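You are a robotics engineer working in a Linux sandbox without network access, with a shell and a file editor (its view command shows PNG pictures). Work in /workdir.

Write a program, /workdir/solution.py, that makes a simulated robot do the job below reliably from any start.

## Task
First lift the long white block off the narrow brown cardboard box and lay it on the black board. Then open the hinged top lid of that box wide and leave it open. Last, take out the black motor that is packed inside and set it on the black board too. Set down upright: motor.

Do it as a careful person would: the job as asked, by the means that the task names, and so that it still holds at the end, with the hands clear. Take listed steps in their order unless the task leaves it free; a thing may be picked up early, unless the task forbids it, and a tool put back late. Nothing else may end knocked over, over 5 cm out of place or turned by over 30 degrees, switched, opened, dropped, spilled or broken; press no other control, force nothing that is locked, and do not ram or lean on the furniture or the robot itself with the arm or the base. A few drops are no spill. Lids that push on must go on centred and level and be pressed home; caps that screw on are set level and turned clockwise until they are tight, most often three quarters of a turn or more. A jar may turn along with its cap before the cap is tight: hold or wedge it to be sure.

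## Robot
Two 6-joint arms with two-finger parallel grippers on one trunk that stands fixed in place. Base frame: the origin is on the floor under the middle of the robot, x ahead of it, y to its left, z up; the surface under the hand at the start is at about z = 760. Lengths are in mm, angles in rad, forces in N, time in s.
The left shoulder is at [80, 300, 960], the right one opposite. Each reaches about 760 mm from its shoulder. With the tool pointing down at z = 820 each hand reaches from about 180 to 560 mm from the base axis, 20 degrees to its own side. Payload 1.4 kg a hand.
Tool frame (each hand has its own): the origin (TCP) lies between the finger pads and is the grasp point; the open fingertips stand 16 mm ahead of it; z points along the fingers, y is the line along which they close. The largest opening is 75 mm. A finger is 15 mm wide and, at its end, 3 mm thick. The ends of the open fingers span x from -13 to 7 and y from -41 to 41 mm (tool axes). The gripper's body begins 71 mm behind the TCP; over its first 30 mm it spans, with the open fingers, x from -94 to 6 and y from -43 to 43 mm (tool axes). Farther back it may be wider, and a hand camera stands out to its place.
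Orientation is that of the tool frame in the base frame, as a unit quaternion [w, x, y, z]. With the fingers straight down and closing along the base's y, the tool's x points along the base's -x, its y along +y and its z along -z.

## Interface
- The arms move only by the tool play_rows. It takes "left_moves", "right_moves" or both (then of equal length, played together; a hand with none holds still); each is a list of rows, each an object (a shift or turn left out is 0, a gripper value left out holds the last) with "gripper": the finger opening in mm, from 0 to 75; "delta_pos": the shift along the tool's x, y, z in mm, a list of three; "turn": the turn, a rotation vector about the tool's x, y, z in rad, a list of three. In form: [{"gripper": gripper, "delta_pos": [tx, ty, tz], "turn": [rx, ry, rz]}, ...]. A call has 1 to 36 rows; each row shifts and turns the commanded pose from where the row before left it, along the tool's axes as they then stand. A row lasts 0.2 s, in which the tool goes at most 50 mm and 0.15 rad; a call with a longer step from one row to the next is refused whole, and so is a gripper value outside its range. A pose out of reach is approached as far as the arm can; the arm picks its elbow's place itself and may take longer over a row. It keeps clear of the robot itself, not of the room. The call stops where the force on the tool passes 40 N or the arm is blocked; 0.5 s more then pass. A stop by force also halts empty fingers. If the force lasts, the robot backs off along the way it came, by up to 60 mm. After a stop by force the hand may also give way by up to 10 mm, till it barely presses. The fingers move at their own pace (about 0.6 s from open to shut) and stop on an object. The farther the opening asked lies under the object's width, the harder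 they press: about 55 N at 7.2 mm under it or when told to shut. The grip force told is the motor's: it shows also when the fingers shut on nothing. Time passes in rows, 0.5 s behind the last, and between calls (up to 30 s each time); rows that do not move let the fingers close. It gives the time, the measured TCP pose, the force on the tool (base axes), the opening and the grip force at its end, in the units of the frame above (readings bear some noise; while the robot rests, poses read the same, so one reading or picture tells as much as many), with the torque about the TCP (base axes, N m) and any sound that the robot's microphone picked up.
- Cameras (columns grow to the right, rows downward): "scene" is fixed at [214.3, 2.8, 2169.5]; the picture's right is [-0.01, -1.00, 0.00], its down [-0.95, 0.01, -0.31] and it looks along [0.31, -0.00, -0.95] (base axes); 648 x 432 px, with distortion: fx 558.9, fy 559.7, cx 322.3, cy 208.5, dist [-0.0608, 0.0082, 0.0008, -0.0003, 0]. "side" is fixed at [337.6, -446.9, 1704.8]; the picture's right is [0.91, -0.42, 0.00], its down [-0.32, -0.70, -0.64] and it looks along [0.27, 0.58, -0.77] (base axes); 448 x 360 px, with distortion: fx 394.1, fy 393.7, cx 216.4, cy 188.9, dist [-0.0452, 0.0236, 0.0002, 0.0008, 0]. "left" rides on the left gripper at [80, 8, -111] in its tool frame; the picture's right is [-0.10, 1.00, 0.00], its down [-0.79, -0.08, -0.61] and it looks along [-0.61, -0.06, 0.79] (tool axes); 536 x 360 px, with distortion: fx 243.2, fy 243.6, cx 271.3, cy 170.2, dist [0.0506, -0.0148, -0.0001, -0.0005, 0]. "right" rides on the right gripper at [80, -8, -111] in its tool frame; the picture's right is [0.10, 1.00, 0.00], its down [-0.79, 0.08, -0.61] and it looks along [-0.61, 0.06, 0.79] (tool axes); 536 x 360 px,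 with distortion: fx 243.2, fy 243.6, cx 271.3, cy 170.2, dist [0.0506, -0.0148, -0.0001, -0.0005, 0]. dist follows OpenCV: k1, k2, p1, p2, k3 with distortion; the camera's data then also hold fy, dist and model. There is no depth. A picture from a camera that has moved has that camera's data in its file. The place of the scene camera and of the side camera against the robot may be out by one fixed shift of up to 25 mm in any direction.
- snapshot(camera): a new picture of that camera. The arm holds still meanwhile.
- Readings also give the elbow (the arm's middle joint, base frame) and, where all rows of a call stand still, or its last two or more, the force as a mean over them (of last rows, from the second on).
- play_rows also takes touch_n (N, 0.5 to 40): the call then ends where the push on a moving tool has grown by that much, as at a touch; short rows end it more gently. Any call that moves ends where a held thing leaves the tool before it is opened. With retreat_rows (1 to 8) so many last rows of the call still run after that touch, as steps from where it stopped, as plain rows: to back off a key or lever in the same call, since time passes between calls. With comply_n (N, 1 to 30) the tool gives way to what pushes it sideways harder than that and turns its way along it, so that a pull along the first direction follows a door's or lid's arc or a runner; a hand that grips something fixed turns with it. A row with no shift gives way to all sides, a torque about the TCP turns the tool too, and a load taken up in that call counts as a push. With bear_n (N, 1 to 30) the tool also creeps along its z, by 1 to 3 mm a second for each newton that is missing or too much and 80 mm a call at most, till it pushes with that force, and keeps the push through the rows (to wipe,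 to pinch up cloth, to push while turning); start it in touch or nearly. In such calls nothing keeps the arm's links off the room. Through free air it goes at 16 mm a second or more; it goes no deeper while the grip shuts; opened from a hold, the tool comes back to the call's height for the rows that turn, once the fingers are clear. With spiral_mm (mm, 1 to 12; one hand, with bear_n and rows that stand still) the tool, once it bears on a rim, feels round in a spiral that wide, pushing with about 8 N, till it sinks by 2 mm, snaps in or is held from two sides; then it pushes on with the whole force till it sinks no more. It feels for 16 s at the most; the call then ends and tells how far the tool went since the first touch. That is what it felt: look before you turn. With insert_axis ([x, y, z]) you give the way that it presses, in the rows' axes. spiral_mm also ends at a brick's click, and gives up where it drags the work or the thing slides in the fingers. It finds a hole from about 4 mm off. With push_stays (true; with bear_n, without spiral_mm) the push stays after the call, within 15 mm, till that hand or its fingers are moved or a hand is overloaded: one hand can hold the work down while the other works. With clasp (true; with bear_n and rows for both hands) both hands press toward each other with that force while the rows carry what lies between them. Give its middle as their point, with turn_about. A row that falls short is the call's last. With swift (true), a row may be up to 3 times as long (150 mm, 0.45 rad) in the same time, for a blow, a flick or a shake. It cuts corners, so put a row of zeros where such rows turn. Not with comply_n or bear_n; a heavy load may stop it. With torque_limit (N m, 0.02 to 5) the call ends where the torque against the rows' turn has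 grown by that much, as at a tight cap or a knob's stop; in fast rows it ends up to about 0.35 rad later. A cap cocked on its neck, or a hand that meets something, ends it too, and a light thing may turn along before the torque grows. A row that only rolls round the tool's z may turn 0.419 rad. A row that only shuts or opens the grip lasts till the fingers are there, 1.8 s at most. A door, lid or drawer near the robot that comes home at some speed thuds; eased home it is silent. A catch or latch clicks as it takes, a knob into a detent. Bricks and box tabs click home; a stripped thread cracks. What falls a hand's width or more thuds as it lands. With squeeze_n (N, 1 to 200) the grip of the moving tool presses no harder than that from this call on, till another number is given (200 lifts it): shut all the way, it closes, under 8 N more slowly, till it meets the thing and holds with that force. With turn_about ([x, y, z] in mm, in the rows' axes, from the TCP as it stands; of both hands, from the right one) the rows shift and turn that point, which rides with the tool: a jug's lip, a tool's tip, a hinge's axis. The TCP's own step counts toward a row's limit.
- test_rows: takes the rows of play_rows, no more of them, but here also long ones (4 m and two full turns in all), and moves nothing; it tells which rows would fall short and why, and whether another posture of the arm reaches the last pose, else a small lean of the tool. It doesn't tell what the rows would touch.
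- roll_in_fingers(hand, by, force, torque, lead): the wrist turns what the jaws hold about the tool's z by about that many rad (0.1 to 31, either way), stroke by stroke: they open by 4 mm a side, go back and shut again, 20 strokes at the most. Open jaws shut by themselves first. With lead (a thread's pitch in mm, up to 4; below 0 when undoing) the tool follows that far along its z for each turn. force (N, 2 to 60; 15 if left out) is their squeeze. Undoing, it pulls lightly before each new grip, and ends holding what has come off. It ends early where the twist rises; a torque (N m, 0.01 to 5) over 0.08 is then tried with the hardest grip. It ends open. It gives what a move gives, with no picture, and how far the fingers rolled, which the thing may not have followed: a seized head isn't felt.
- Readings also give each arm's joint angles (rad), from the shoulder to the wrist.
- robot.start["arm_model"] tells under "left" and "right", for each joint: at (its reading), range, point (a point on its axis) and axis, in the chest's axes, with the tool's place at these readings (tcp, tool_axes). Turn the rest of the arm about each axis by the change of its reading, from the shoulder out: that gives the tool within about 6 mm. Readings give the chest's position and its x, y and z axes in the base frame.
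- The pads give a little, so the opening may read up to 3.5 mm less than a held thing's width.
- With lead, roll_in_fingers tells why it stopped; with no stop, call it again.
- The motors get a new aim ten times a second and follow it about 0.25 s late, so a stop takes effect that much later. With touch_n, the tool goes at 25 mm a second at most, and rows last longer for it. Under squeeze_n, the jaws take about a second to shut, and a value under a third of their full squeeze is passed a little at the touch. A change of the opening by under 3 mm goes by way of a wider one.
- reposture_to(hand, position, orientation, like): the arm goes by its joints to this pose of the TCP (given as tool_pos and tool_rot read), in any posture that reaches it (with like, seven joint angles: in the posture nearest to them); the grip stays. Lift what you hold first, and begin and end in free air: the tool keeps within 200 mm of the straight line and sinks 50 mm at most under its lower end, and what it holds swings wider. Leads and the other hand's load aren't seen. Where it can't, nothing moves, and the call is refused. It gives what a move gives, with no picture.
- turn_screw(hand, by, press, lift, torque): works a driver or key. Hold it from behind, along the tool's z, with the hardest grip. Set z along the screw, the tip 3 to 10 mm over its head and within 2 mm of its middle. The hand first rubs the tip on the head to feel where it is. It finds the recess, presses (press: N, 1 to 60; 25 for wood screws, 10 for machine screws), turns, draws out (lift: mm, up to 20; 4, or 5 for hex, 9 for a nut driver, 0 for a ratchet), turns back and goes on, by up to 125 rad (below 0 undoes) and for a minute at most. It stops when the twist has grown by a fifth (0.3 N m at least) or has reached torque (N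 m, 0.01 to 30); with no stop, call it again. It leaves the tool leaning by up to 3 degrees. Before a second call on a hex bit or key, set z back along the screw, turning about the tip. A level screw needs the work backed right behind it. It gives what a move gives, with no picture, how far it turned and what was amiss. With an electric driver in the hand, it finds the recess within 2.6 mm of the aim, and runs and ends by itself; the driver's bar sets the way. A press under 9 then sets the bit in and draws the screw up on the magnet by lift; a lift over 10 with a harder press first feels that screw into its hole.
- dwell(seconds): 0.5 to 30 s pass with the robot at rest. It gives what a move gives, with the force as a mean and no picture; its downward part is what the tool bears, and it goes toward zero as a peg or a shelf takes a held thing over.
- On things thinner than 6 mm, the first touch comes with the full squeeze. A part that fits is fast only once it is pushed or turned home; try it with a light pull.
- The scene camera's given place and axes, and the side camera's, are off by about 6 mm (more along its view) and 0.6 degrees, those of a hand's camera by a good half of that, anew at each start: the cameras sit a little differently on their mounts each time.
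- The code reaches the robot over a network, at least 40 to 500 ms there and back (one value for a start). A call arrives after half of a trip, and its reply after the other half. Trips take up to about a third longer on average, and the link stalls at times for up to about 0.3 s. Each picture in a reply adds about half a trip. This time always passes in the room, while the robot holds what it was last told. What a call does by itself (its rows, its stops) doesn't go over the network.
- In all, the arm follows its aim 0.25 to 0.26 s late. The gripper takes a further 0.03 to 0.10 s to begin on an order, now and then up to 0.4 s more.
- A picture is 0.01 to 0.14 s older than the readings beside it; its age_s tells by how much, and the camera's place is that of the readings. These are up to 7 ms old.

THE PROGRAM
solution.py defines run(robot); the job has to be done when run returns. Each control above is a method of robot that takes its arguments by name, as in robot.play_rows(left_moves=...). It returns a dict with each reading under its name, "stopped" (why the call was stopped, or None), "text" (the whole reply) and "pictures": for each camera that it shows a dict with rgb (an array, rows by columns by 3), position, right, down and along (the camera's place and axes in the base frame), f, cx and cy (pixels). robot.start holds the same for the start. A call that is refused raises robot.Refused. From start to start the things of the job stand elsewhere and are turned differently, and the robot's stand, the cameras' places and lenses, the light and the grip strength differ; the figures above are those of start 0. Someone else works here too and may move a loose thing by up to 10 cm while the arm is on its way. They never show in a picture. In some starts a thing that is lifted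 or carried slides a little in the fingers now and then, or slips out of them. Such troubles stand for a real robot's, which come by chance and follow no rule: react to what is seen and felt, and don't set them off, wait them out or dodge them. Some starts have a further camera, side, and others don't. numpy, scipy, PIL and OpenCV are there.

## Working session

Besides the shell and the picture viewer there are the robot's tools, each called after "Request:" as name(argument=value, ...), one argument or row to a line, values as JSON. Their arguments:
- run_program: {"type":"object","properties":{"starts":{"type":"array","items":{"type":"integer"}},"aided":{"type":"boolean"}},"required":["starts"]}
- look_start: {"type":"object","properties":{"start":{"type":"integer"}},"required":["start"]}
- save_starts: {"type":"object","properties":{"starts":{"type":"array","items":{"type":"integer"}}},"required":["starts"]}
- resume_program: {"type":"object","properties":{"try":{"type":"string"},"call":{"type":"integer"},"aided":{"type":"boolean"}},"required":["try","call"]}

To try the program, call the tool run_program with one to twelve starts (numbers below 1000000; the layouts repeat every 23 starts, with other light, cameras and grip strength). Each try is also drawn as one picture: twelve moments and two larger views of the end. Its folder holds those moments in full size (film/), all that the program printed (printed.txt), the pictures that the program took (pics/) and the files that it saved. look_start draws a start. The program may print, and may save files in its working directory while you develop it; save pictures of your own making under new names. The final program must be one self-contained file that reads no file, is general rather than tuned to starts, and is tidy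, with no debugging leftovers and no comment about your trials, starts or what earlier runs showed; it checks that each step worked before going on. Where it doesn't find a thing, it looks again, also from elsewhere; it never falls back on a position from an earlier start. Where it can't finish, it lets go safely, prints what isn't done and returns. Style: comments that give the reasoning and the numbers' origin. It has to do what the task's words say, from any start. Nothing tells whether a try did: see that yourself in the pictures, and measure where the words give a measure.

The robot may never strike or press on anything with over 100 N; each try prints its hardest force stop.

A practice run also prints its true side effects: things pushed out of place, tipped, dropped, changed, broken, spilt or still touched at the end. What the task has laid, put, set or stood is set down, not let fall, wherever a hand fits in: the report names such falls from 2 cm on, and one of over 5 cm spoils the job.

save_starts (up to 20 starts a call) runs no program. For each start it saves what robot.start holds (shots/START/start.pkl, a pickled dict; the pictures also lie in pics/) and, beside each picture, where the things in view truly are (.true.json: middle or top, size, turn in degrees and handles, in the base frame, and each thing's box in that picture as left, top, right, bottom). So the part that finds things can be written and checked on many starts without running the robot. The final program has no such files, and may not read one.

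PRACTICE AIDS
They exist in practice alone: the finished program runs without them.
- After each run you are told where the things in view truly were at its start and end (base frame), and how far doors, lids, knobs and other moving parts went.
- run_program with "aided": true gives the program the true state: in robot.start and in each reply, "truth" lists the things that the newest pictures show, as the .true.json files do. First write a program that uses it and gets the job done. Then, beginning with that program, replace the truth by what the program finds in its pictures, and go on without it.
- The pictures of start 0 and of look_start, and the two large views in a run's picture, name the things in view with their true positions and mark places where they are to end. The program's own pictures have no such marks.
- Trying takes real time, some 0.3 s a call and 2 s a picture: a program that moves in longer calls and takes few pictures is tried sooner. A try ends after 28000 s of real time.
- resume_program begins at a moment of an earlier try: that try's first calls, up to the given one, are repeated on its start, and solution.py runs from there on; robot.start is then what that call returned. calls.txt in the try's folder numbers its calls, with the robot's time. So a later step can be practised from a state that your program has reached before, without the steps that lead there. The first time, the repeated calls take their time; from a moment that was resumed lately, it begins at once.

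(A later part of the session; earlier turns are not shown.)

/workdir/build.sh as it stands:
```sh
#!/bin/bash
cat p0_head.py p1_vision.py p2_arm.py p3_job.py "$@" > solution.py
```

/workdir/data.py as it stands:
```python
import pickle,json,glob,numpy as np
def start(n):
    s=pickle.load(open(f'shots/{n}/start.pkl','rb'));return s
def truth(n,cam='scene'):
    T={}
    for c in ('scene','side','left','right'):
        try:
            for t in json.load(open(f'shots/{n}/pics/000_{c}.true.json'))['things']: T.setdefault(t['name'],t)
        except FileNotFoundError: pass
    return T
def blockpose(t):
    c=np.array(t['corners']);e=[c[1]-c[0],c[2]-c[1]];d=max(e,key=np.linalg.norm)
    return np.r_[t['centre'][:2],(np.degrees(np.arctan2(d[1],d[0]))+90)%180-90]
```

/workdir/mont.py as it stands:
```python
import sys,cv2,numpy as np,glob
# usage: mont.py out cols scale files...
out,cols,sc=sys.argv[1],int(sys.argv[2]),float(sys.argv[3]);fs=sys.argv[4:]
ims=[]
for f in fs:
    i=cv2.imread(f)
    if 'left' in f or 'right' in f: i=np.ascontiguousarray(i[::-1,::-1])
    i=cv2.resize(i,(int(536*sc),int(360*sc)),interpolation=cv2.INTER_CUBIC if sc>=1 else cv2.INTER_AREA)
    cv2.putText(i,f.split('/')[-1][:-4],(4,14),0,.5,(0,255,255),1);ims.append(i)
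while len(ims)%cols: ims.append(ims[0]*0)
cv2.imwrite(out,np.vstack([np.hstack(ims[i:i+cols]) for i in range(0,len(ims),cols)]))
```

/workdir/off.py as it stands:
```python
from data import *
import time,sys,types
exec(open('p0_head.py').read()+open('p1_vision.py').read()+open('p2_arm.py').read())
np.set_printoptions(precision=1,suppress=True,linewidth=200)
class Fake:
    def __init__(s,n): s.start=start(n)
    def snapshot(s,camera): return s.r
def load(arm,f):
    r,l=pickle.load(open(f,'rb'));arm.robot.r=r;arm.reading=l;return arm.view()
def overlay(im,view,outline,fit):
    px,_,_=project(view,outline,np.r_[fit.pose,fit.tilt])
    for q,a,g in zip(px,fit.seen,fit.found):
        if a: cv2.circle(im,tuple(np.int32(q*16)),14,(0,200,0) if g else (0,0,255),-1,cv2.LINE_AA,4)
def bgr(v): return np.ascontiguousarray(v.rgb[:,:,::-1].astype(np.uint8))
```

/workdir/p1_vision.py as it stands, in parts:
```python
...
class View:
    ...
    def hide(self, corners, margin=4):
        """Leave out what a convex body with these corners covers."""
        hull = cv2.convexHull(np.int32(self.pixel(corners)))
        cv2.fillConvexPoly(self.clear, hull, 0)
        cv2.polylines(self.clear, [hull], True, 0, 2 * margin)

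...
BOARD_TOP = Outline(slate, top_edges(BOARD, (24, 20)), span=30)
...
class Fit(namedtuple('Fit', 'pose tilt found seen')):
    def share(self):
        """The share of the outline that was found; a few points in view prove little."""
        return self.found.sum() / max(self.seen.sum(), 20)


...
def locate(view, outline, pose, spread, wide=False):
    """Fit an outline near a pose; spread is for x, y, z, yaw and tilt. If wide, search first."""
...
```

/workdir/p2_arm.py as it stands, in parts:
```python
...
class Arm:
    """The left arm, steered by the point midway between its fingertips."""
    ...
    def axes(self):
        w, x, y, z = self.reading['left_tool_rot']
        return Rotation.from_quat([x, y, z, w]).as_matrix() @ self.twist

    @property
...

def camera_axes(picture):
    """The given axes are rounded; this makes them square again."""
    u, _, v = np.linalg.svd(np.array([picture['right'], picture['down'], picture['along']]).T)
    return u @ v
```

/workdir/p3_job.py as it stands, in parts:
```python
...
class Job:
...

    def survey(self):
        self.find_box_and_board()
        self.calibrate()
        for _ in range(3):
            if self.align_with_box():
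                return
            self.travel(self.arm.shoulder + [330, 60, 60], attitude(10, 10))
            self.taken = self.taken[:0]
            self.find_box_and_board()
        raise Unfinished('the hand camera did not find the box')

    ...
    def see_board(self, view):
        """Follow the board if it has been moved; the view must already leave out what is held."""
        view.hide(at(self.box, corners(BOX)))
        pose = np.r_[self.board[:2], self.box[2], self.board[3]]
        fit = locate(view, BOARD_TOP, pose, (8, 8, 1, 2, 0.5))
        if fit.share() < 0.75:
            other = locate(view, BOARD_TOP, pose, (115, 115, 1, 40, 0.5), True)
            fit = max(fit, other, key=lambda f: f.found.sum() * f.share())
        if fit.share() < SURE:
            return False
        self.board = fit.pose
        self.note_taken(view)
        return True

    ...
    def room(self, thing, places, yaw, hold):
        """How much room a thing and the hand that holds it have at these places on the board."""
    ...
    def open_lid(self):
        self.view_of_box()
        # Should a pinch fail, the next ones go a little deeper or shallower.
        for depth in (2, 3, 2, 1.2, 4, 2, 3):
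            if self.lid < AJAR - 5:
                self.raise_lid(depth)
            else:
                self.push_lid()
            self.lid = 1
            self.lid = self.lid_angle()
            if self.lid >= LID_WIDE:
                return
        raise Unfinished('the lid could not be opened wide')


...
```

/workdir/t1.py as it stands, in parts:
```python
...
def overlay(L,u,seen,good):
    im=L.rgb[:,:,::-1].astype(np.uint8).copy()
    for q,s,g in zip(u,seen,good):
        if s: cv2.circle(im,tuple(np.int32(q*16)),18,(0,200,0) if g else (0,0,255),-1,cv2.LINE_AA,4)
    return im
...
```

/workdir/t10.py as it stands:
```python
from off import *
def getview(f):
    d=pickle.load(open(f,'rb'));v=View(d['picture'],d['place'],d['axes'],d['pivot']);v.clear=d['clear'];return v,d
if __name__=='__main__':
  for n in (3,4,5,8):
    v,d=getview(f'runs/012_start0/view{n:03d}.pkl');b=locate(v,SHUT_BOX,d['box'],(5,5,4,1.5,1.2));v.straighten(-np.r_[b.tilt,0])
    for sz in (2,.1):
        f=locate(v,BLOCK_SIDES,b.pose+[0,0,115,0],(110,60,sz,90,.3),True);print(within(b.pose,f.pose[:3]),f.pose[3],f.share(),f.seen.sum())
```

```bash
cd /workdir; cp solution.py runs/sol_v1.py; python3 mont.py v/a.png 3 1 runs/014_start0/ov01{2,3,4}_left.jpg runs/014_start0/ov03{2,3,4}_left.jpg; python3 - <<'E'
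import pickle
d=pickle.load(open('runs/014_start0/view012.pkl','rb'));print(d['picture'].keys(),d['picture'].get('age_s'));print([t for t in d['truth'] if 'block' in t['name']],d['tip'])
d=pickle.load(open('runs/014_start0/view013.pkl','rb'));print([t for t in d['truth'] if 'block' in t['name']],d['tip'])
E
```

```text
dict_keys(['position', 'right', 'down', 'along', 'f', 'cx', 'cy', 'fy', 'dist', 'model', 'age_s', 'rgb']) 0.116
[{'name': 'white block', 'centre': [408.0, -123.0, 887.0], 'corners': [[466.0, -137.0, 896.0], [467.0, -112.0, 882.0], [350.0, -110.0, 878.0], [349.0, -135.0, 892.0]], 'top_z': 897.0}] [ 413.65103626 -145.0505371   909.96115059]
[{'name': 'white block', 'centre': [444.0, -131.0, 809.0], 'corners': [[503.0, -143.0, 804.0], [503.0, -119.0, 805.0], [385.0, -118.0, 813.0], [385.0, -142.0, 812.0]], 'top_z': 820.0}] [ 442.26733224 -137.82313074  806.12298396]
```

View /workdir/v/a.png

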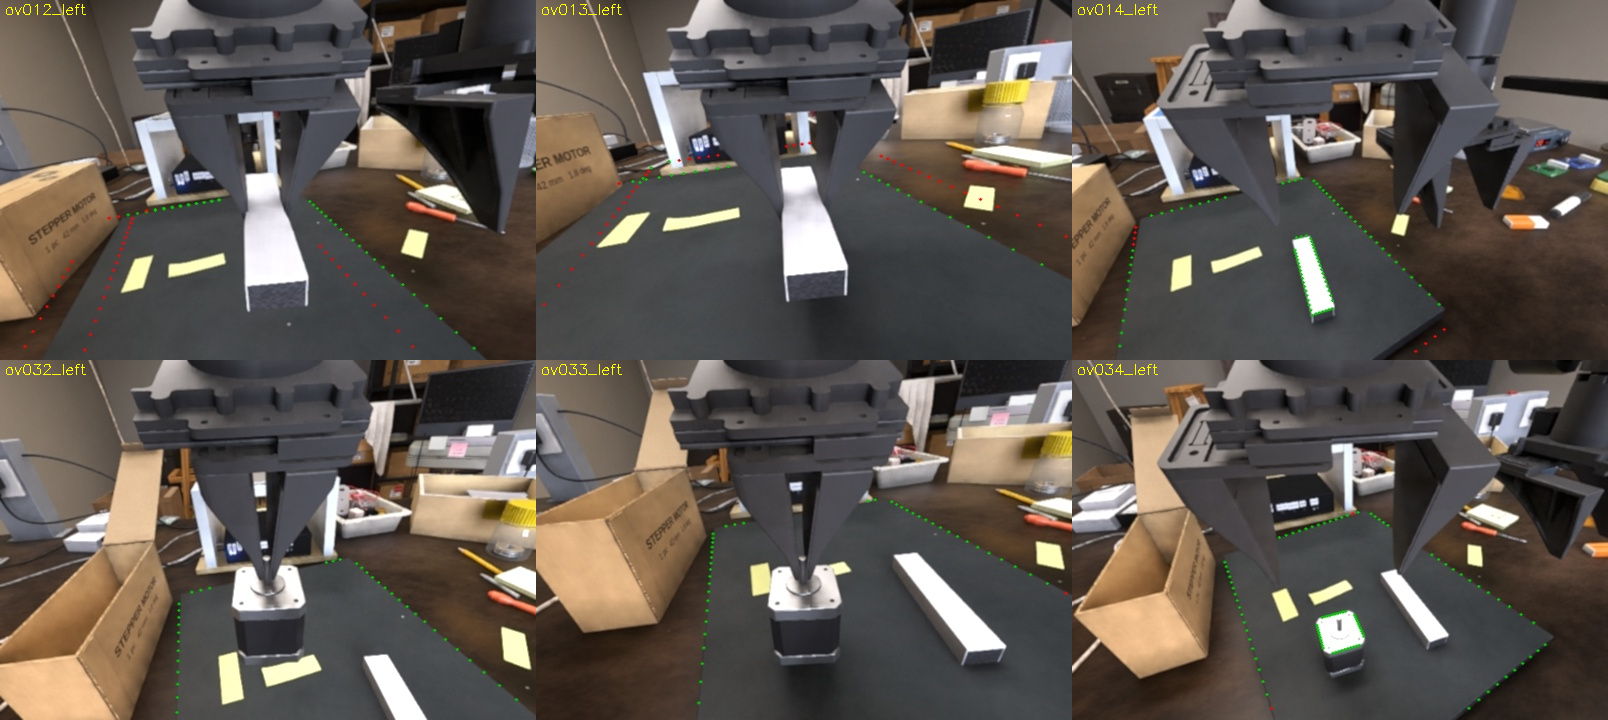

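```bash
cd /workdir; python3 - <<'E'
from off import *
arm=Arm(Fake(0));m0=arm.mount
for n in range(2,35):
    d=pickle.load(open(f'runs/014_start0/view{n:03d}.pkl','rb'));p=d['picture']
    R=camera_axes(p)@m0[1].T;tcp=np.array(p['position'])-R@m0[0]
    print(n,tcp-d['pivot'],p['age_s'],end=' | ')
r,l=pickle.load(open(sorted(glob.glob('runs/006_start0/snap*'))[0],'rb'));print([k for k in r]);print(r['text'][:600])
E
```

```text
2 [ 0.4 -0.4  0.1] 0.124 | 3 [ 0.4 -0.3  0. ] 0.14 | 4 [ 0.1 -0.6  0.3] 0.112 | 5 [ 0.1 -0.4  0.3] 0.137 | 6 [ 0.1 -0.4  0.5] 0.123 | 7 [-0.1 -0.2  0.2] 0.139 | 8 [ 0.1 -0.9  0.8] 0.132 | 9 [ 0.2 -0.6  0.1] 0.109 | 10 [ 0.2 -0.5  0.1] 0.111 | 11 [-0.2 -0.5  0.4] 0.111 | 12 [ 0.4 -0.  -0.7] 0.116 | 13 [ 0.1  0.1 -0.1] 0.126 | 14 [-0.2 -0.3 -0.3] 0.113 | 15 [0.4 0.3 0.5] 0.111 | 16 [ 0.4 -0.2  0.5] 0.119 | 17 [ 0.5 -0.3 -0. ] 0.12 | 18 [0.  0.1 0.1] 0.117 | 19 [0.2 0.1 0.4] 0.11 | 20 [ 0.3 -0.3  0.6] 0.134 | 21 [ 0.3 -0.1  0.2] 0.109 | 22 [-0.  -0.6  0.5] 0.131 | 23 [ 0.1 -0.1 -0. ] 0.117 | 24 [0.3 0.  0. ] 0.132 | 25 [ 0.2 -0.   0.5] 0.125 | 26 [ 0.5 -0.5  0.3] 0.136 | 27 [ 1.  -0.2  0.2] 0.12 | 28 [ 0.2 -0.   0.1] 0.122 | 29 [-0.4  1.5 -0.5] 0.125 | 30 [ 0.3 -0.2  0.6] 0.137 | 31 [0.2 0.1 0.1] 0.107 | 32 [ 0.3 -0.3  0.3] 0.113 | 33 [ 0.6 -0.7  0.6] 0.124 | 34 [ 0.  -0.2  0. ] 0.137 | ['stopped', 'text', 'taken', 'truth', 'pictures']
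taken
```

```bash
cd /workdir; cat > t11.py <<'E'
from t10 import *
ims=[]
for n in (12,13,14,32,33,34):
    v,d=getview(f'runs/014_start0/view{n:03d}.pkl')
    v.hide(d['tip']+np.array([(x,y,z) for x in(-60,60) for y in (-22,22) for z in (-50 if n in(32,33) else -3,14)]),10) if n not in (14,34) else 0
    f=locate(v,BOARD_TOP,np.array([517,-81,760,10.]),(40,40,40,5,5),True)
    print(n,d['tip'],f.pose-[517,-81,760,10],f.tilt,'%.2f'%f.share(),f.seen.sum());im=bgr(v);overlay(im,v,BOARD_TOP,f);ims.append(im[::-1,::-1])
E
python3 t11.py; grep -n "" runs/014_start0/calls.txt | sed -n '24,32p'
```

```text
12 [ 413.7 -145.1  910. ] [  2.  -17.4  22.    0.6] [-4.2  1. ] 1.00 42
13 [ 442.3 -137.8  806.1] [-0.8 -4.8  1.9  0.6] [-1.3  3.5] 1.00 35
14 [ 346.2 -144.3  949.7] [-5.9 -9.2  5.8  0.2] [-0.8  2.7] 1.00 60
32 [468.8 -26.2 940.8] [-3.3 -4.8  2.7  1. ] [-0.3  0.9] 1.00 38
33 [414.2 -24.9 848.3] [-3.1 -3.6  2.4  0.9] [-0.7  1.5] 1.00 43
34 [375.2 -18.9 937.7] [-5.9 -4.8  2.4  0.7] [-0.1  1.1] 0.98 61
24:24 24.1 s snapshot
25:25 27.1 s play_rows
26:26 28.6 s play_rows
27:27 33.2 s play_rows
28:28 33.4 s snapshot
29:29 36.7 s play_rows
30:30 36.9 s snapshot
31:31 39.4 s play_rows
32:32 40.2 s play_rows
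```

```bash
cd /workdir; python3 - <<'E'
s=open('p2_arm.py').read()
s=s.replace("""        w, x, y, z = self.reading['left_tool_rot']
        return Rotation.from_quat([x, y, z, w]).as_matrix() @ self.twist
""","""        return tool_axes(self.reading['left_tool_rot']) @ self.twist
""")
s=s.replace('''def camera_axes(''','''def tool_axes(quaternion):
    return Rotation.from_quat(np.roll(quaternion, -1)).as_matrix()


def camera_axes(''')
open('p2_arm.py','w').write(s)
s=open('p3_job.py').read()
s=s.replace("""    def survey(self):
""","""    def survey(self):
        # The idle right hand starts beside the board, where the left one needs room.
        step = np.array([-10, -35, 20]) @ tool_axes(self.robot.start['right_tool_rot'])
        self.robot.play_rows(right_moves=[{'delta_pos': step.tolist()}] * 6)
""")
s=s.replace("(2, 3, 2, 1.2, 4, 2, 3)","(3, 4, 2, 5, 3, 2, 4)")
s=s.replace("""        fit = locate(view, BOARD_TOP, pose, (8, 8, 1, 2, 0.5))
        if fit.share() < 0.75:
            other = locate(view, BOARD_TOP, pose, (115, 115, 1, 40, 0.5), True)
""","""        fit = locate(view, BOARD_TOP, pose, (8, 8, 4, 2, 2))
        if fit.share() < 0.75:
            other = locate(view, BOARD_TOP, pose, (115, 115, 6, 40, 3), True)
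""")
open('p3_job.py','w').write(s)
E
./build.sh dbg.py; cat > summ.py <<'E'
import sys,glob,re
for d in sorted(sum([glob.glob('runs/'+a+'*') for a in sys.argv[1:]],[])):
    t=open(d+'/log.txt').read().split('\n');out=[]
    for l in t:
        m=re.match(r'< (pick|put|find|hunt|stand_up|rests_on_board|lid_angle|pinch_lid|touch_down|EXC) ?(.*)',l)
        if m: out.append(m[1][:5]+':'+('ok' if m[2].startswith('[') else m[2][:60]))
    print(d[5:],' '.join(out))
E
```

```text
(no output)
```

Request:
run_program(
  starts=[1,2,3,4,5,6,7,8],
  aided=true,
)

```text
start 1: the program ran to its end; ended at 121 s after 115 calls; force stops 0; side effects: none; picture: runs/015_start1/film.png
truly, at the start (base frame, mm): white block middle [613.0, 160.0, 883.0]; black board middle [492.0, -98.0, 768.0], turned -96.0 degrees; cardboard box lid middle [588.0, 160.0, 874.0], turned to -0.0 degrees (shut 0.0, open 150.0); yellow sticky flag middle [524.0, -318.0, 760.0], turned 138.0 degrees; flat usb plug middle [466.0, 456.0, 764.0], turned -5.0 degrees; small screwdriver middle [563.0, -394.0, 767.0], turned -53.0 degrees; yellow sticky flag middle [459.0, -87.0, 779.0], turned 174.0 degrees; usb lead middle [616.0, 304.0, 764.0]; cardboard box middle [591.0, 160.0, 816.0], turned 90.0 degrees; eraser middle [450.0, -520.0, 766.0], turned -110.0 degrees; yellow sticky flag middle [395.0, -66.0, 777.0], turned 81.0 degrees; driver bit middle [629.0, -398.0, 763.0], turned -88.0 degrees; sticky note pad middle [610.0, -439.0, 769.0], turned -70.0 degrees; yellow pencil middle [664.0, -426.0, 764.0], turned -92.0 degrees; data lead middle [717.0, 243.0, 766.0]; jog button middle [630.0, 570.0, 803.0], slid to -0.0 (shut 0.0, open 3.0)
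truly, at the end (base frame, mm): white block middle [552.0, 7.0, 785.0]; black board middle [492.0, -98.0, 768.0], turned -96.0 degrees; cardboard box lid middle [771.0, 159.0, 925.0], turned to 150.0 degrees (shut 0.0, open 150.0); long stepper motor middle [443.0, 17.0, 810.0], turned 84.0 degrees; yellow sticky flag middle [395.0, -66.0, 777.0], turned 81.0 degrees; yellow sticky flag middle [459.0, -87.0, 779.0], turned 174.0 degrees; eraser middle [450.0, -520.0, 766.0], turned -110.0 degrees; cardboard box middle [585.0, 159.0, 816.0], turned 90.0 degrees; marker pen middle [460.0, -650.0, 769.0], turned -78.0 degrees; yellow sticky flag middle [524.0, -318.0, 760.0], turned 138.0 degrees; small screwdriver middle [563.0, -394.0, 767.0], turned -53.0 degrees; sticky note pad middle [610.0, -439.0, 769.0], turned -70.0 degrees; driver bit middle [629.0, -398.0, 763.0], turned -88.0 degrees; usb lead middle [616.0, 304.0, 764.0]; control box power switch middle [752.0, -86.0, 796.0], turned to 9.0 degrees (shut -9.0, open 9.0); yellow jar lid middle [711.0, -494.0, 844.0], turned -90.0 degrees
truly, parts that move: cardboard box lid turns from 0 (shut) to 150 (open) degrees: -0 at the start, -0 to 150 on the way, 150 at the end; jog button slides from 0 (shut) to 3 (open) mm: -0 at the start, -0 to -0 on the way, -0 at the end; self test button slides from 0 (shut) to 2 (open) mm: -0 at the start, -0 to -0 on the way, -0 at the end; home button slides from 0 (shut) to 2 (open) mm: -0 at the start, -0 to -0 on the way, -0 at the end; clear button slides from 0 (shut) to 2 (open) mm: -0 at the start, -0 to -0 on the way, -0 at the end; control box power switch turns from -9 (shut) to 9 (open) degrees: 9 at the start, 9 to 9 on the way, 9 at the end

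start 2: the program ran to its end; ended at 42 s after 39 calls; force stops 2, the hardest at 40 N; side effects: none; picture: runs/015_start2/film.png
truly, at the start (base frame, mm): white block middle [617.0, 151.0, 883.0]; black board middle [584.0, -76.0, 768.0], turned -92.0 degrees; cardboard box lid middle [588.0, 160.0, 874.0], turned to -0.0 degrees (shut 0.0, open 150.0); yellow sticky flag middle [524.0, -318.0, 760.0], turned 138.0 degrees; flat usb plug middle [466.0, 456.0, 764.0], turned -5.0 degrees; small screwdriver middle [563.0, -394.0, 767.0], turned -53.0 degrees; usb lead middle [616.0, 304.0, 764.0]; cardboard box middle [591.0, 160.0, 816.0], turned 90.0 degrees; data plug middle [562.0, 456.0, 764.0], turned 30.0 degrees; eraser middle [450.0, -520.0, 766.0], turned -110.0 degrees; driver bit middle [629.0, -398.0, 763.0], turned -88.0 degrees; sticky note pad middle [610.0, -439.0, 769.0], turned -70.0 degrees; yellow sticky flag middle [485.0, -52.0, 777.0], turned 85.0 degrees; yellow sticky flag middle [549.0, -69.0, 779.0], turned 178.0 degrees; yellow pencil middle [664.0, -426.0, 764.0], turned -92.0 degrees; data lead middle [717.0, 243.0, 766.0]
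truly, at the end (base frame, mm): white block middle [611.0, 142.0, 883.0]; black board middle [584.0, -76.0, 768.0], turned -92.0 degrees; cardboard box lid middle [588.0, 160.0, 874.0], turned to -0.0 degrees (shut 0.0, open 150.0); cardboard box middle [591.0, 160.0, 816.0], turned 90.0 degrees; usb lead middle [616.0, 304.0, 764.0]; data lead middle [717.0, 243.0, 766.0]; eraser middle [450.0, -520.0, 766.0], turned -110.0 degrees; yellow sticky flag middle [549.0, -69.0, 779.0], turned 178.0 degrees; yellow sticky flag middle [485.0, -52.0, 777.0], turned 85.0 degrees; self test button middle [752.0, -16.0, 798.0], slid to -0.0 (shut 0.0, open 2.0); home button middle [752.0, -40.0, 797.0], slid to -0.0 (shut 0.0, open 2.0); marker pen middle [460.0, -650.0, 769.0], turned -78.0 degrees; clear button middle [752.0, -62.0, 796.0], slid to -0.0 (shut 0.0, open 2.0); control box power switch middle [752.0, -86.0, 796.0], turned to 9.0 degrees (shut -9.0, open 9.0); supply lead middle [868.0, 199.0, 767.0]; data plug middle [562.0, 456.0, 764.0], turned 30.0 degrees
truly, parts that move: cardboard box lid turns from 0 (shut) to 150 (open) degrees: -0 at the start, -0 to -0 on the way, -0 at the end; jog button slides from 0 (shut) to 3 (open) mm: -0 at the start, -0 to -0 on the way, -0 at the end; self test button slides from 0 (shut) to 2 (open) mm: -0 at the start, -0 to -0 on the way, -0 at the end; control box power switch turns from -9 (shut) to 9 (open) degrees: 9 at the start, 9 to 9 on the way, 9 at the end; home button slides from 0 (shut) to 2 (open) mm: -0 at the start, -0 to -0 on the way, -0 at the end; clear button slides from 0 (shut) to 2 (open) mm: -0 at the start, -0 to -0 on the way, -0 at the end
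Not done: the arm was stopped on its way

start 3: the program ran to its end; ended at 195 s after 141 calls; force stops 0; side effects: none; picture: runs/015_start3/film.png
truly, at the start (base frame, mm): white block middle [579.0, 170.0, 883.0]; black board middle [492.0, -97.0, 768.0], turned -3.0 degrees; cardboard box lid middle [588.0, 160.0, 874.0], turned to -0.0 degrees (shut 0.0, open 150.0); yellow sticky flag middle [465.0, -195.0, 777.0], turned 174.0 degrees; yellow sticky flag middle [524.0, -318.0, 760.0], turned 138.0 degrees; yellow sticky flag middle [483.0, -131.0, 779.0], turned -93.0 degrees; flat usb plug middle [466.0, 456.0, 764.0], turned -5.0 degrees; small screwdriver middle [563.0, -394.0, 767.0], turned -53.0 degrees; usb lead middle [616.0, 304.0, 764.0]; cardboard box middle [591.0, 160.0, 816.0], turned 90.0 degrees; eraser middle [450.0, -520.0, 766.0], turned -110.0 degrees; data plug middle [562.0, 456.0, 764.0], turned 30.0 degrees; driver bit middle [629.0, -398.0, 763.0], turned -88.0 degrees; sticky note pad middle [610.0, -439.0, 769.0], turned -70.0 degrees; yellow pencil middle [664.0, -426.0, 764.0], turned -92.0 degrees; data lead middle [717.0, 243.0, 766.0]
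truly, at the end (base frame, mm): white block middle [529.0, -24.0, 785.0]; black board middle [492.0, -97.0, 768.0], turned -3.0 degrees; cardboard box lid middle [756.0, 163.0, 944.0], turned to 136.6 degrees (shut 0.0, open 150.0); long stepper motor middle [431.0, -14.0, 810.0], turned 86.0 degrees; yellow sticky flag middle [483.0, -131.0, 779.0], turned -93.0 degrees; yellow sticky flag middle [465.0, -195.0, 777.0], turned 174.0 degrees; eraser middle [450.0, -520.0, 766.0], turned -110.0 degrees; cardboard box middle [584.0, 162.0, 816.0], turned 90.0 degrees; marker pen middle [460.0, -650.0, 769.0], turned -78.0 degrees; yellow sticky flag middle [524.0, -318.0, 760.0], turned 138.0 degrees; sticky note pad middle [610.0, -439.0, 769.0], turned -70.0 degrees; small screwdriver middle [563.0, -394.0, 767.0], turned -53.0 degrees; driver bit middle [629.0, -398.0, 763.0], turned -88.0 degrees; sponge middle [470.0, -820.0, 776.0]; usb lead middle [616.0, 304.0, 764.0]; yellow jar lid middle [711.0, -494.0, 844.0], turned -90.0 degrees
truly, parts that move: cardboard box lid turns from 0 (shut) to 150 (open) degrees: -0 at the start, -0 to 136.6 on the way, 136.6 at the end; jog button slides from 0 (shut) to 3 (open) mm: -0 at the start, -0 to -0 on the way, -0 at the end; control box power switch turns from -9 (shut) to 9 (open) degrees: 9 at the start, 9 to 9 on the way, 9 at the end; self test button slides from 0 (shut) to 2 (open) mm: -0 at the start, -0 to -0 on the way, -0 at the end; home button slides from 0 (shut) to 2 (open) mm: -0 at the start, -0 to -0 on the way, -0 at the end; clear button slides from 0 (shut) to 2 (open) mm: -0 at the start, -0 to -0 on the way, -0 at the end
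Not done: it is out of reach

start 4: the program ran to its end; ended at 18 s after 11 calls; force stops 0; side effects: none; picture: runs/015_start4/film.png
truly, at the start (base frame, mm): white block middle [586.0, 191.0, 883.0]; black board middle [503.0, -85.0, 769.0], turned -17.0 degrees; cardboard box lid middle [588.0, 210.0, 874.0], turned to -0.0 degrees (shut 0.0, open 150.0); yellow sticky flag middle [453.0, -174.0, 777.0], turned 160.0 degrees; yellow sticky flag middle [524.0, -268.0, 760.0], turned 138.0 degrees; eraser middle [450.0, -470.0, 766.0], turned -110.0 degrees; small screwdriver middle [563.0, -344.0, 767.0], turned -53.0 degrees; yellow sticky flag middle [487.0, -115.0, 779.0], turned -107.0 degrees; cardboard box middle [591.0, 210.0, 816.0], turned 90.0 degrees; flat usb plug middle [466.0, 506.0, 764.0], turned -5.0 degrees; usb lead middle [616.0, 354.0, 764.0]; sticky note pad middle [610.0, -389.0, 769.0], turned -70.0 degrees; driver bit middle [629.0, -348.0, 763.0], turned -88.0 degrees; data plug middle [562.0, 506.0, 764.0], turned 30.0 degrees; yellow pencil middle [664.0, -376.0, 764.0], turned -92.0 degrees; marker pen middle [460.0, -600.0, 769.0], turned -78.0 degrees
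truly, at the end (base frame, mm): white block middle [586.0, 191.0, 883.0]; black board middle [503.0, -85.0, 769.0], turned -17.0 degrees; cardboard box lid middle [588.0, 210.0, 874.0], turned to -0.0 degrees (shut 0.0, open 150.0); eraser middle [450.0, -470.0, 766.0], turned -110.0 degrees; marker pen middle [460.0, -600.0, 769.0], turned -78.0 degrees; flat usb plug middle [466.0, 506.0, 764.0], turned -5.0 degrees; data plug middle [562.0, 506.0, 764.0], turned 30.0 degrees; jog button middle [630.0, 620.0, 803.0], slid to -0.0 (shut 0.0, open 3.0); sticky note pad middle [610.0, -389.0, 769.0], turned -70.0 degrees; sponge middle [470.0, -770.0, 776.0]; red stop knob middle [692.0, 620.0, 819.0], slid to 0.0 (shut 0.0, open 7.0); usb lead middle [616.0, 354.0, 764.0]; small screwdriver middle [563.0, -344.0, 767.0], turned -53.0 degrees; jog pendant middle [660.0, 620.0, 780.0], turned -90.0 degrees; yellow sticky flag middle [524.0, -268.0, 760.0], turned 138.0 degrees; aa battery middle [650.0, -598.0, 767.0], turned 0.0 degrees
truly, parts that move: cardboard box lid turns from 0 (shut) to 150 (open) degrees: -0 at the start, -0 to -0 on the way, -0 at the end; jog button slides from 0 (shut) to 3 (open) mm: -0 at the start, -0 to -0 on the way, -0 at the end; red stop knob slides from 0 (shut) to 7 (open) mm: 0 at the start, 0 to 0 on the way, 0 at the end
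Not done: the hand camera does not see its own fingers

start 5: the program ran to its end; ended at 129 s after 133 calls; force stops 0; side effects: none; picture: runs/015_start5/film.png
truly, at the start (base frame, mm): white block middle [582.0, 208.0, 883.0]; black board middle [584.0, -26.0, 768.0], turned -92.0 degrees; cardboard box lid middle [588.0, 210.0, 874.0], turned to -0.0 degrees (shut 0.0, open 150.0); yellow sticky flag middle [524.0, -268.0, 760.0], turned 138.0 degrees; eraser middle [450.0, -470.0, 766.0], turned -110.0 degrees; small screwdriver middle [563.0, -344.0, 767.0], turned -53.0 degrees; cardboard box middle [591.0, 210.0, 816.0], turned 90.0 degrees; flat usb plug middle [466.0, 506.0, 764.0], turned -5.0 degrees; usb lead middle [616.0, 354.0, 764.0]; sticky note pad middle [610.0, -389.0, 769.0], turned -70.0 degrees; driver bit middle [629.0, -348.0, 763.0], turned -88.0 degrees; data plug middle [562.0, 506.0, 764.0], turned 30.0 degrees; yellow pencil middle [664.0, -376.0, 764.0], turned -92.0 degrees; marker pen middle [460.0, -600.0, 769.0], turned -78.0 degrees; yellow sticky flag middle [485.0, -2.0, 777.0], turned 85.0 degrees; yellow sticky flag middle [549.0, -19.0, 779.0], turned 178.0 degrees
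truly, at the end (base frame, mm): white block middle [598.0, 64.0, 785.0]; black board middle [584.0, -27.0, 768.0], turned -92.0 degrees; cardboard box lid middle [761.0, 212.0, 934.0], turned to 143.9 degrees (shut 0.0, open 150.0); long stepper motor middle [493.0, 85.0, 810.0], turned 86.0 degrees; yellow sticky flag middle [485.0, -2.0, 777.0], turned 85.0 degrees; yellow sticky flag middle [549.0, -19.0, 779.0], turned 178.0 degrees; cardboard box middle [581.0, 211.0, 816.0], turned 90.0 degrees; eraser middle [450.0, -470.0, 766.0], turned -110.0 degrees; marker pen middle [460.0, -600.0, 769.0], turned -78.0 degrees; control box power switch middle [752.0, -36.0, 796.0], turned to 9.0 degrees (shut -9.0, open 9.0); usb lead middle [616.0, 354.0, 764.0]; data lead middle [717.0, 293.0, 766.0]; control box middle [830.0, 2.0, 798.0], turned -90.0 degrees; sponge middle [470.0, -770.0, 776.0]; sticky note pad middle [610.0, -389.0, 769.0], turned -70.0 degrees; small screwdriver middle [563.0, -344.0, 767.0], turned -53.0 degrees
truly, parts that move: cardboard box lid turns from 0 (shut) to 150 (open) degrees: -0 at the start, -0 to 143.9 on the way, 143.9 at the end; self test button slides from 0 (shut) to 2 (open) mm: -0 at the start, -0 to -0 on the way, -0 at the end; home button slides from 0 (shut) to 2 (open) mm: -0 at the start, -0 to -0 on the way, -0 at the end; clear button slides from 0 (shut) to 2 (open) mm: -0 at the start, -0 to -0 on the way, -0 at the end; control box power switch turns from -9 (shut) to 9 (open) degrees: 9 at the start, 9 to 9 on the way, 9 at the end
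Not done: it is out of reach

start 6: the program ran to its end; ended at 64 s after 76 calls; force stops 0; side effects: none; picture: runs/015_start6/film.png
truly, at the start (base frame, mm): white block middle [603.0, 141.0, 883.0]; black board middle [506.0, -157.0, 769.0], turned 7.0 degrees; cardboard box lid middle [588.0, 160.0, 874.0], turned to -0.0 degrees (shut 0.0, open 150.0); yellow sticky flag middle [498.0, -258.0, 777.0], turned -175.0 degrees; yellow sticky flag middle [524.0, -318.0, 760.0], turned 138.0 degrees; yellow sticky flag middle [506.0, -192.0, 779.0], turned -82.0 degrees; flat usb plug middle [466.0, 456.0, 764.0], turned -5.0 degrees; small screwdriver middle [563.0, -394.0, 767.0], turned -53.0 degrees; usb lead middle [616.0, 304.0, 764.0]; cardboard box middle [591.0, 160.0, 816.0], turned 90.0 degrees; eraser middle [450.0, -520.0, 766.0], turned -110.0 degrees; data plug middle [562.0, 456.0, 764.0], turned 30.0 degrees; driver bit middle [629.0, -398.0, 763.0], turned -88.0 degrees; sticky note pad middle [610.0, -439.0, 769.0], turned -70.0 degrees; yellow pencil middle [664.0, -426.0, 764.0], turned -92.0 degrees; data lead middle [717.0, 243.0, 766.0]
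truly, at the end (base frame, mm): white block middle [603.0, 141.0, 883.0]; black board middle [506.0, -157.0, 769.0], turned 7.0 degrees; cardboard box lid middle [588.0, 160.0, 874.0], turned to -0.0 degrees (shut 0.0, open 150.0); cardboard box middle [591.0, 160.0, 816.0], turned 90.0 degrees; eraser middle [450.0, -520.0, 766.0], turned -110.0 degrees; usb lead middle [616.0, 304.0, 764.0]; marker pen middle [460.0, -650.0, 769.0], turned -78.0 degrees; data lead middle [717.0, 243.0, 766.0]; self test button middle [752.0, -16.0, 798.0], slid to -0.0 (shut 0.0, open 2.0); home button middle [752.0, -40.0, 797.0], slid to -0.0 (shut 0.0, open 2.0); clear button middle [752.0, -62.0, 796.0], slid to -0.0 (shut 0.0, open 2.0); yellow sticky flag middle [524.0, -318.0, 760.0], turned 138.0 degrees; sticky note pad middle [610.0, -439.0, 769.0], turned -70.0 degrees; control box power switch middle [752.0, -86.0, 796.0], turned to 9.0 degrees (shut -9.0, open 9.0); small screwdriver middle [563.0, -394.0, 767.0], turned -53.0 degrees; yellow sticky flag middle [498.0, -258.0, 777.0], turned -175.0 degrees
truly, parts that move: cardboard box lid turns from 0 (shut) to 150 (open) degrees: -0 at the start, -0 to -0 on the way, -0 at the end; jog button slides from 0 (shut) to 3 (open) mm: -0 at the start, -0 to -0 on the way, -0 at the end; self test button slides from 0 (shut) to 2 (open) mm: -0 at the start, -0 to -0 on the way, -0 at the end; control box power switch turns from -9 (shut) to 9 (open) degrees: 9 at the start, 9 to 9 on the way, 9 at the end; home button slides from 0 (shut) to 2 (open) mm: -0 at the start, -0 to -0 on the way, -0 at the end; clear button slides from 0 (shut) to 2 (open) mm: -0 at the start, -0 to -0 on the way, -0 at the end
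solution.py:983: RuntimeWarning: invalid value encountered in arccos
  L('   t%.0f'%s.reading['time'],sys._getframe(1).f_code.co_name.replace('<genexpr>','mv'),len(rows),'tip',s.tip,'aim',_cur.get('aim'),'lean %.0f'%np.degrees(np.arccos(-a[2,2])),'F',np.round(s.reading['left_ft_force']).astype(int),'op',s.opening,s.reading['stopped'] or '',s.reading['text'][s.reading['text'].find('sound'):][:80] if 'sound' in s.reading['text'] else '')
Not done: it is out of reach

start 7: the program ran to its end; ended at 130 s after 117 calls; force stops 0; side effects: none; picture: runs/015_start7/film.png
truly, at the start (base frame, mm): white block middle [606.0, 141.0, 883.0]; black board middle [545.0, -146.0, 769.0], turned 91.0 degrees; cardboard box lid middle [588.0, 160.0, 874.0], turned to -0.0 degrees (shut 0.0, open 150.0); yellow sticky flag middle [524.0, -318.0, 760.0], turned 138.0 degrees; flat usb plug middle [466.0, 456.0, 764.0], turned -5.0 degrees; small screwdriver middle [563.0, -394.0, 767.0], turned -53.0 degrees; usb lead middle [616.0, 304.0, 764.0]; cardboard box middle [591.0, 160.0, 816.0], turned 90.0 degrees; eraser middle [450.0, -520.0, 766.0], turned -110.0 degrees; data plug middle [562.0, 456.0, 764.0], turned 30.0 degrees; yellow sticky flag middle [580.0, -151.0, 779.0], turned 1.0 degrees; driver bit middle [629.0, -398.0, 763.0], turned -88.0 degrees; sticky note pad middle [610.0, -439.0, 769.0], turned -70.0 degrees; yellow sticky flag middle [645.0, -165.0, 777.0], turned -92.0 degrees; yellow pencil middle [664.0, -426.0, 764.0], turned -92.0 degrees; data lead middle [717.0, 243.0, 766.0]
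truly, at the end (base frame, mm): white block middle [560.0, -40.0, 785.0]; black board middle [545.0, -146.0, 769.0], turned 91.0 degrees; cardboard box lid middle [766.0, 160.0, 937.0], turned to 141.5 degrees (shut 0.0, open 150.0); long stepper motor middle [445.0, -21.0, 811.0], turned 86.0 degrees; eraser middle [450.0, -520.0, 766.0], turned -110.0 degrees; yellow sticky flag middle [580.0, -151.0, 779.0], turned 1.0 degrees; cardboard box middle [588.0, 161.0, 816.0], turned 90.0 degrees; marker pen middle [460.0, -650.0, 769.0], turned -78.0 degrees; yellow sticky flag middle [645.0, -165.0, 777.0], turned -92.0 degrees; yellow sticky flag middle [524.0, -318.0, 760.0], turned 138.0 degrees; sticky note pad middle [610.0, -439.0, 769.0], turned -70.0 degrees; small screwdriver middle [563.0, -394.0, 767.0], turned -53.0 degrees; control box power switch middle [752.0, -86.0, 796.0], turned to 9.0 degrees (shut -9.0, open 9.0); driver bit middle [629.0, -398.0, 763.0], turned -88.0 degrees; sponge middle [470.0, -820.0, 776.0]; yellow jar lid middle [711.0, -494.0, 844.0], turned -90.0 degrees
truly, parts that move: cardboard box lid turns from 0 (shut) to 150 (open) degrees: -0 at the start, -0 to 141.5 on the way, 141.5 at the end; jog button slides from 0 (shut) to 3 (open) mm: -0 at the start, -0 to -0 on the way, -0 at the end; self test button slides from 0 (shut) to 2 (open) mm: -0 at the start, -0 to -0 on the way, -0 at the end; control box power switch turns from -9 (shut) to 9 (open) degrees: 9 at the start, 9 to 9 on the way, 9 at the end; home button slides from 0 (shut) to 2 (open) mm: -0 at the start, -0 to -0 on the way, -0 at the end; clear button slides from 0 (shut) to 2 (open) mm: -0 at the start, -0 to -0 on the way, -0 at the end

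start 8: the program ran to its end; ended at 119 s after 107 calls; force stops 0; side effects: none; picture: runs/015_start8/film.png
truly, at the start (base frame, mm): white block middle [634.0, 151.0, 883.0]; black board middle [532.0, -131.0, 769.0], turned 81.0 degrees; cardboard box lid middle [588.0, 160.0, 874.0], turned to -0.0 degrees (shut 0.0, open 150.0); yellow sticky flag middle [524.0, -318.0, 760.0], turned 138.0 degrees; flat usb plug middle [466.0, 456.0, 764.0], turned -5.0 degrees; small screwdriver middle [563.0, -394.0, 767.0], turned -53.0 degrees; usb lead middle [616.0, 304.0, 764.0]; cardboard box middle [591.0, 160.0, 816.0], turned 90.0 degrees; eraser middle [450.0, -520.0, 766.0], turned -110.0 degrees; data plug middle [562.0, 456.0, 764.0], turned 30.0 degrees; yellow sticky flag middle [564.0, -143.0, 779.0], turned -9.0 degrees; driver bit middle [629.0, -398.0, 763.0], turned -88.0 degrees; sticky note pad middle [610.0, -439.0, 769.0], turned -70.0 degrees; yellow sticky flag middle [627.0, -167.0, 777.0], turned -102.0 degrees; yellow pencil middle [664.0, -426.0, 764.0], turned -92.0 degrees; data lead middle [717.0, 243.0, 766.0]
truly, at the end (base frame, mm): white block middle [564.0, -30.0, 785.0]; black board middle [532.0, -131.0, 769.0], turned 81.0 degrees; cardboard box lid middle [583.0, 163.0, 874.0], turned to -0.0 degrees (shut 0.0, open 150.0); cardboard box middle [586.0, 163.0, 816.0], turned 90.0 degrees; eraser middle [450.0, -520.0, 766.0], turned -110.0 degrees; usb lead middle [616.0, 304.0, 764.0]; marker pen middle [460.0, -650.0, 769.0], turned -78.0 degrees; data lead middle [717.0, 243.0, 766.0]; flat usb plug middle [466.0, 456.0, 764.0], turned -5.0 degrees; data plug middle [562.0, 456.0, 764.0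], turned 30.0 degrees; yellow sticky flag middle [524.0, -318.0, 760.0], turned 138.0 degrees; sticky note pad middle [610.0, -439.0, 769.0], turned -70.0 degrees; small screwdriver middle [563.0, -394.0, 767.0], turned -53.0 degrees; yellow sticky flag middle [564.0, -143.0, 779.0], turned -9.0 degrees; driver bit middle [629.0, -398.0, 763.0], turned -88.0 degrees; clear button middle [752.0, -62.0, 796.0], slid to -0.0 (shut 0.0, open 2.0)
truly, parts that move: cardboard box lid turns from 0 (shut) to 150 (open) degrees: -0 at the start, -0 to 3.1 on the way, -0 at the end; jog button slides from 0 (shut) to 3 (open) mm: -0 at the start, -0 to -0 on the way, -0 at the end; red stop knob slides from 0 (shut) to 7 (open) mm: 0 at the start, 0 to 0 on the way, 0 at the end; control box power switch turns from -9 (shut) to 9 (open) degrees: 9 at the start, 9 to 9 on the way, 9 at the end; self test button slides from 0 (shut) to 2 (open) mm: -0 at the start, -0 to -0 on the way, -0 at the end; home button slides from 0 (shut) to 2 (open) mm: -0 at the start, -0 to -0 on the way, -0 at the end; clear button slides from 0 (shut) to 2 (open) mm: -0 at the start, -0 to -0 on the way, -0 at the end
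solution.py:983: RuntimeWarning: invalid value encountered in arccos
  L('   t%.0f'%s.reading['time'],sys._getframe(1).f_code.co_name.replace('<genexpr>','mv'),len(rows),'tip',s.tip,'aim',_cur.get('aim'),'lean %.0f'%np.degrees(np.arccos(-a[2,2])),'F',np.round(s.reading['left_ft_force']).astype(int),'op',s.opening,s.reading['stopped'] or '',s.reading['text'][s.reading['text'].find('sound'):][:80] if 'sound' in s.reading['text'] else '')
Not done: it is out of reach
```

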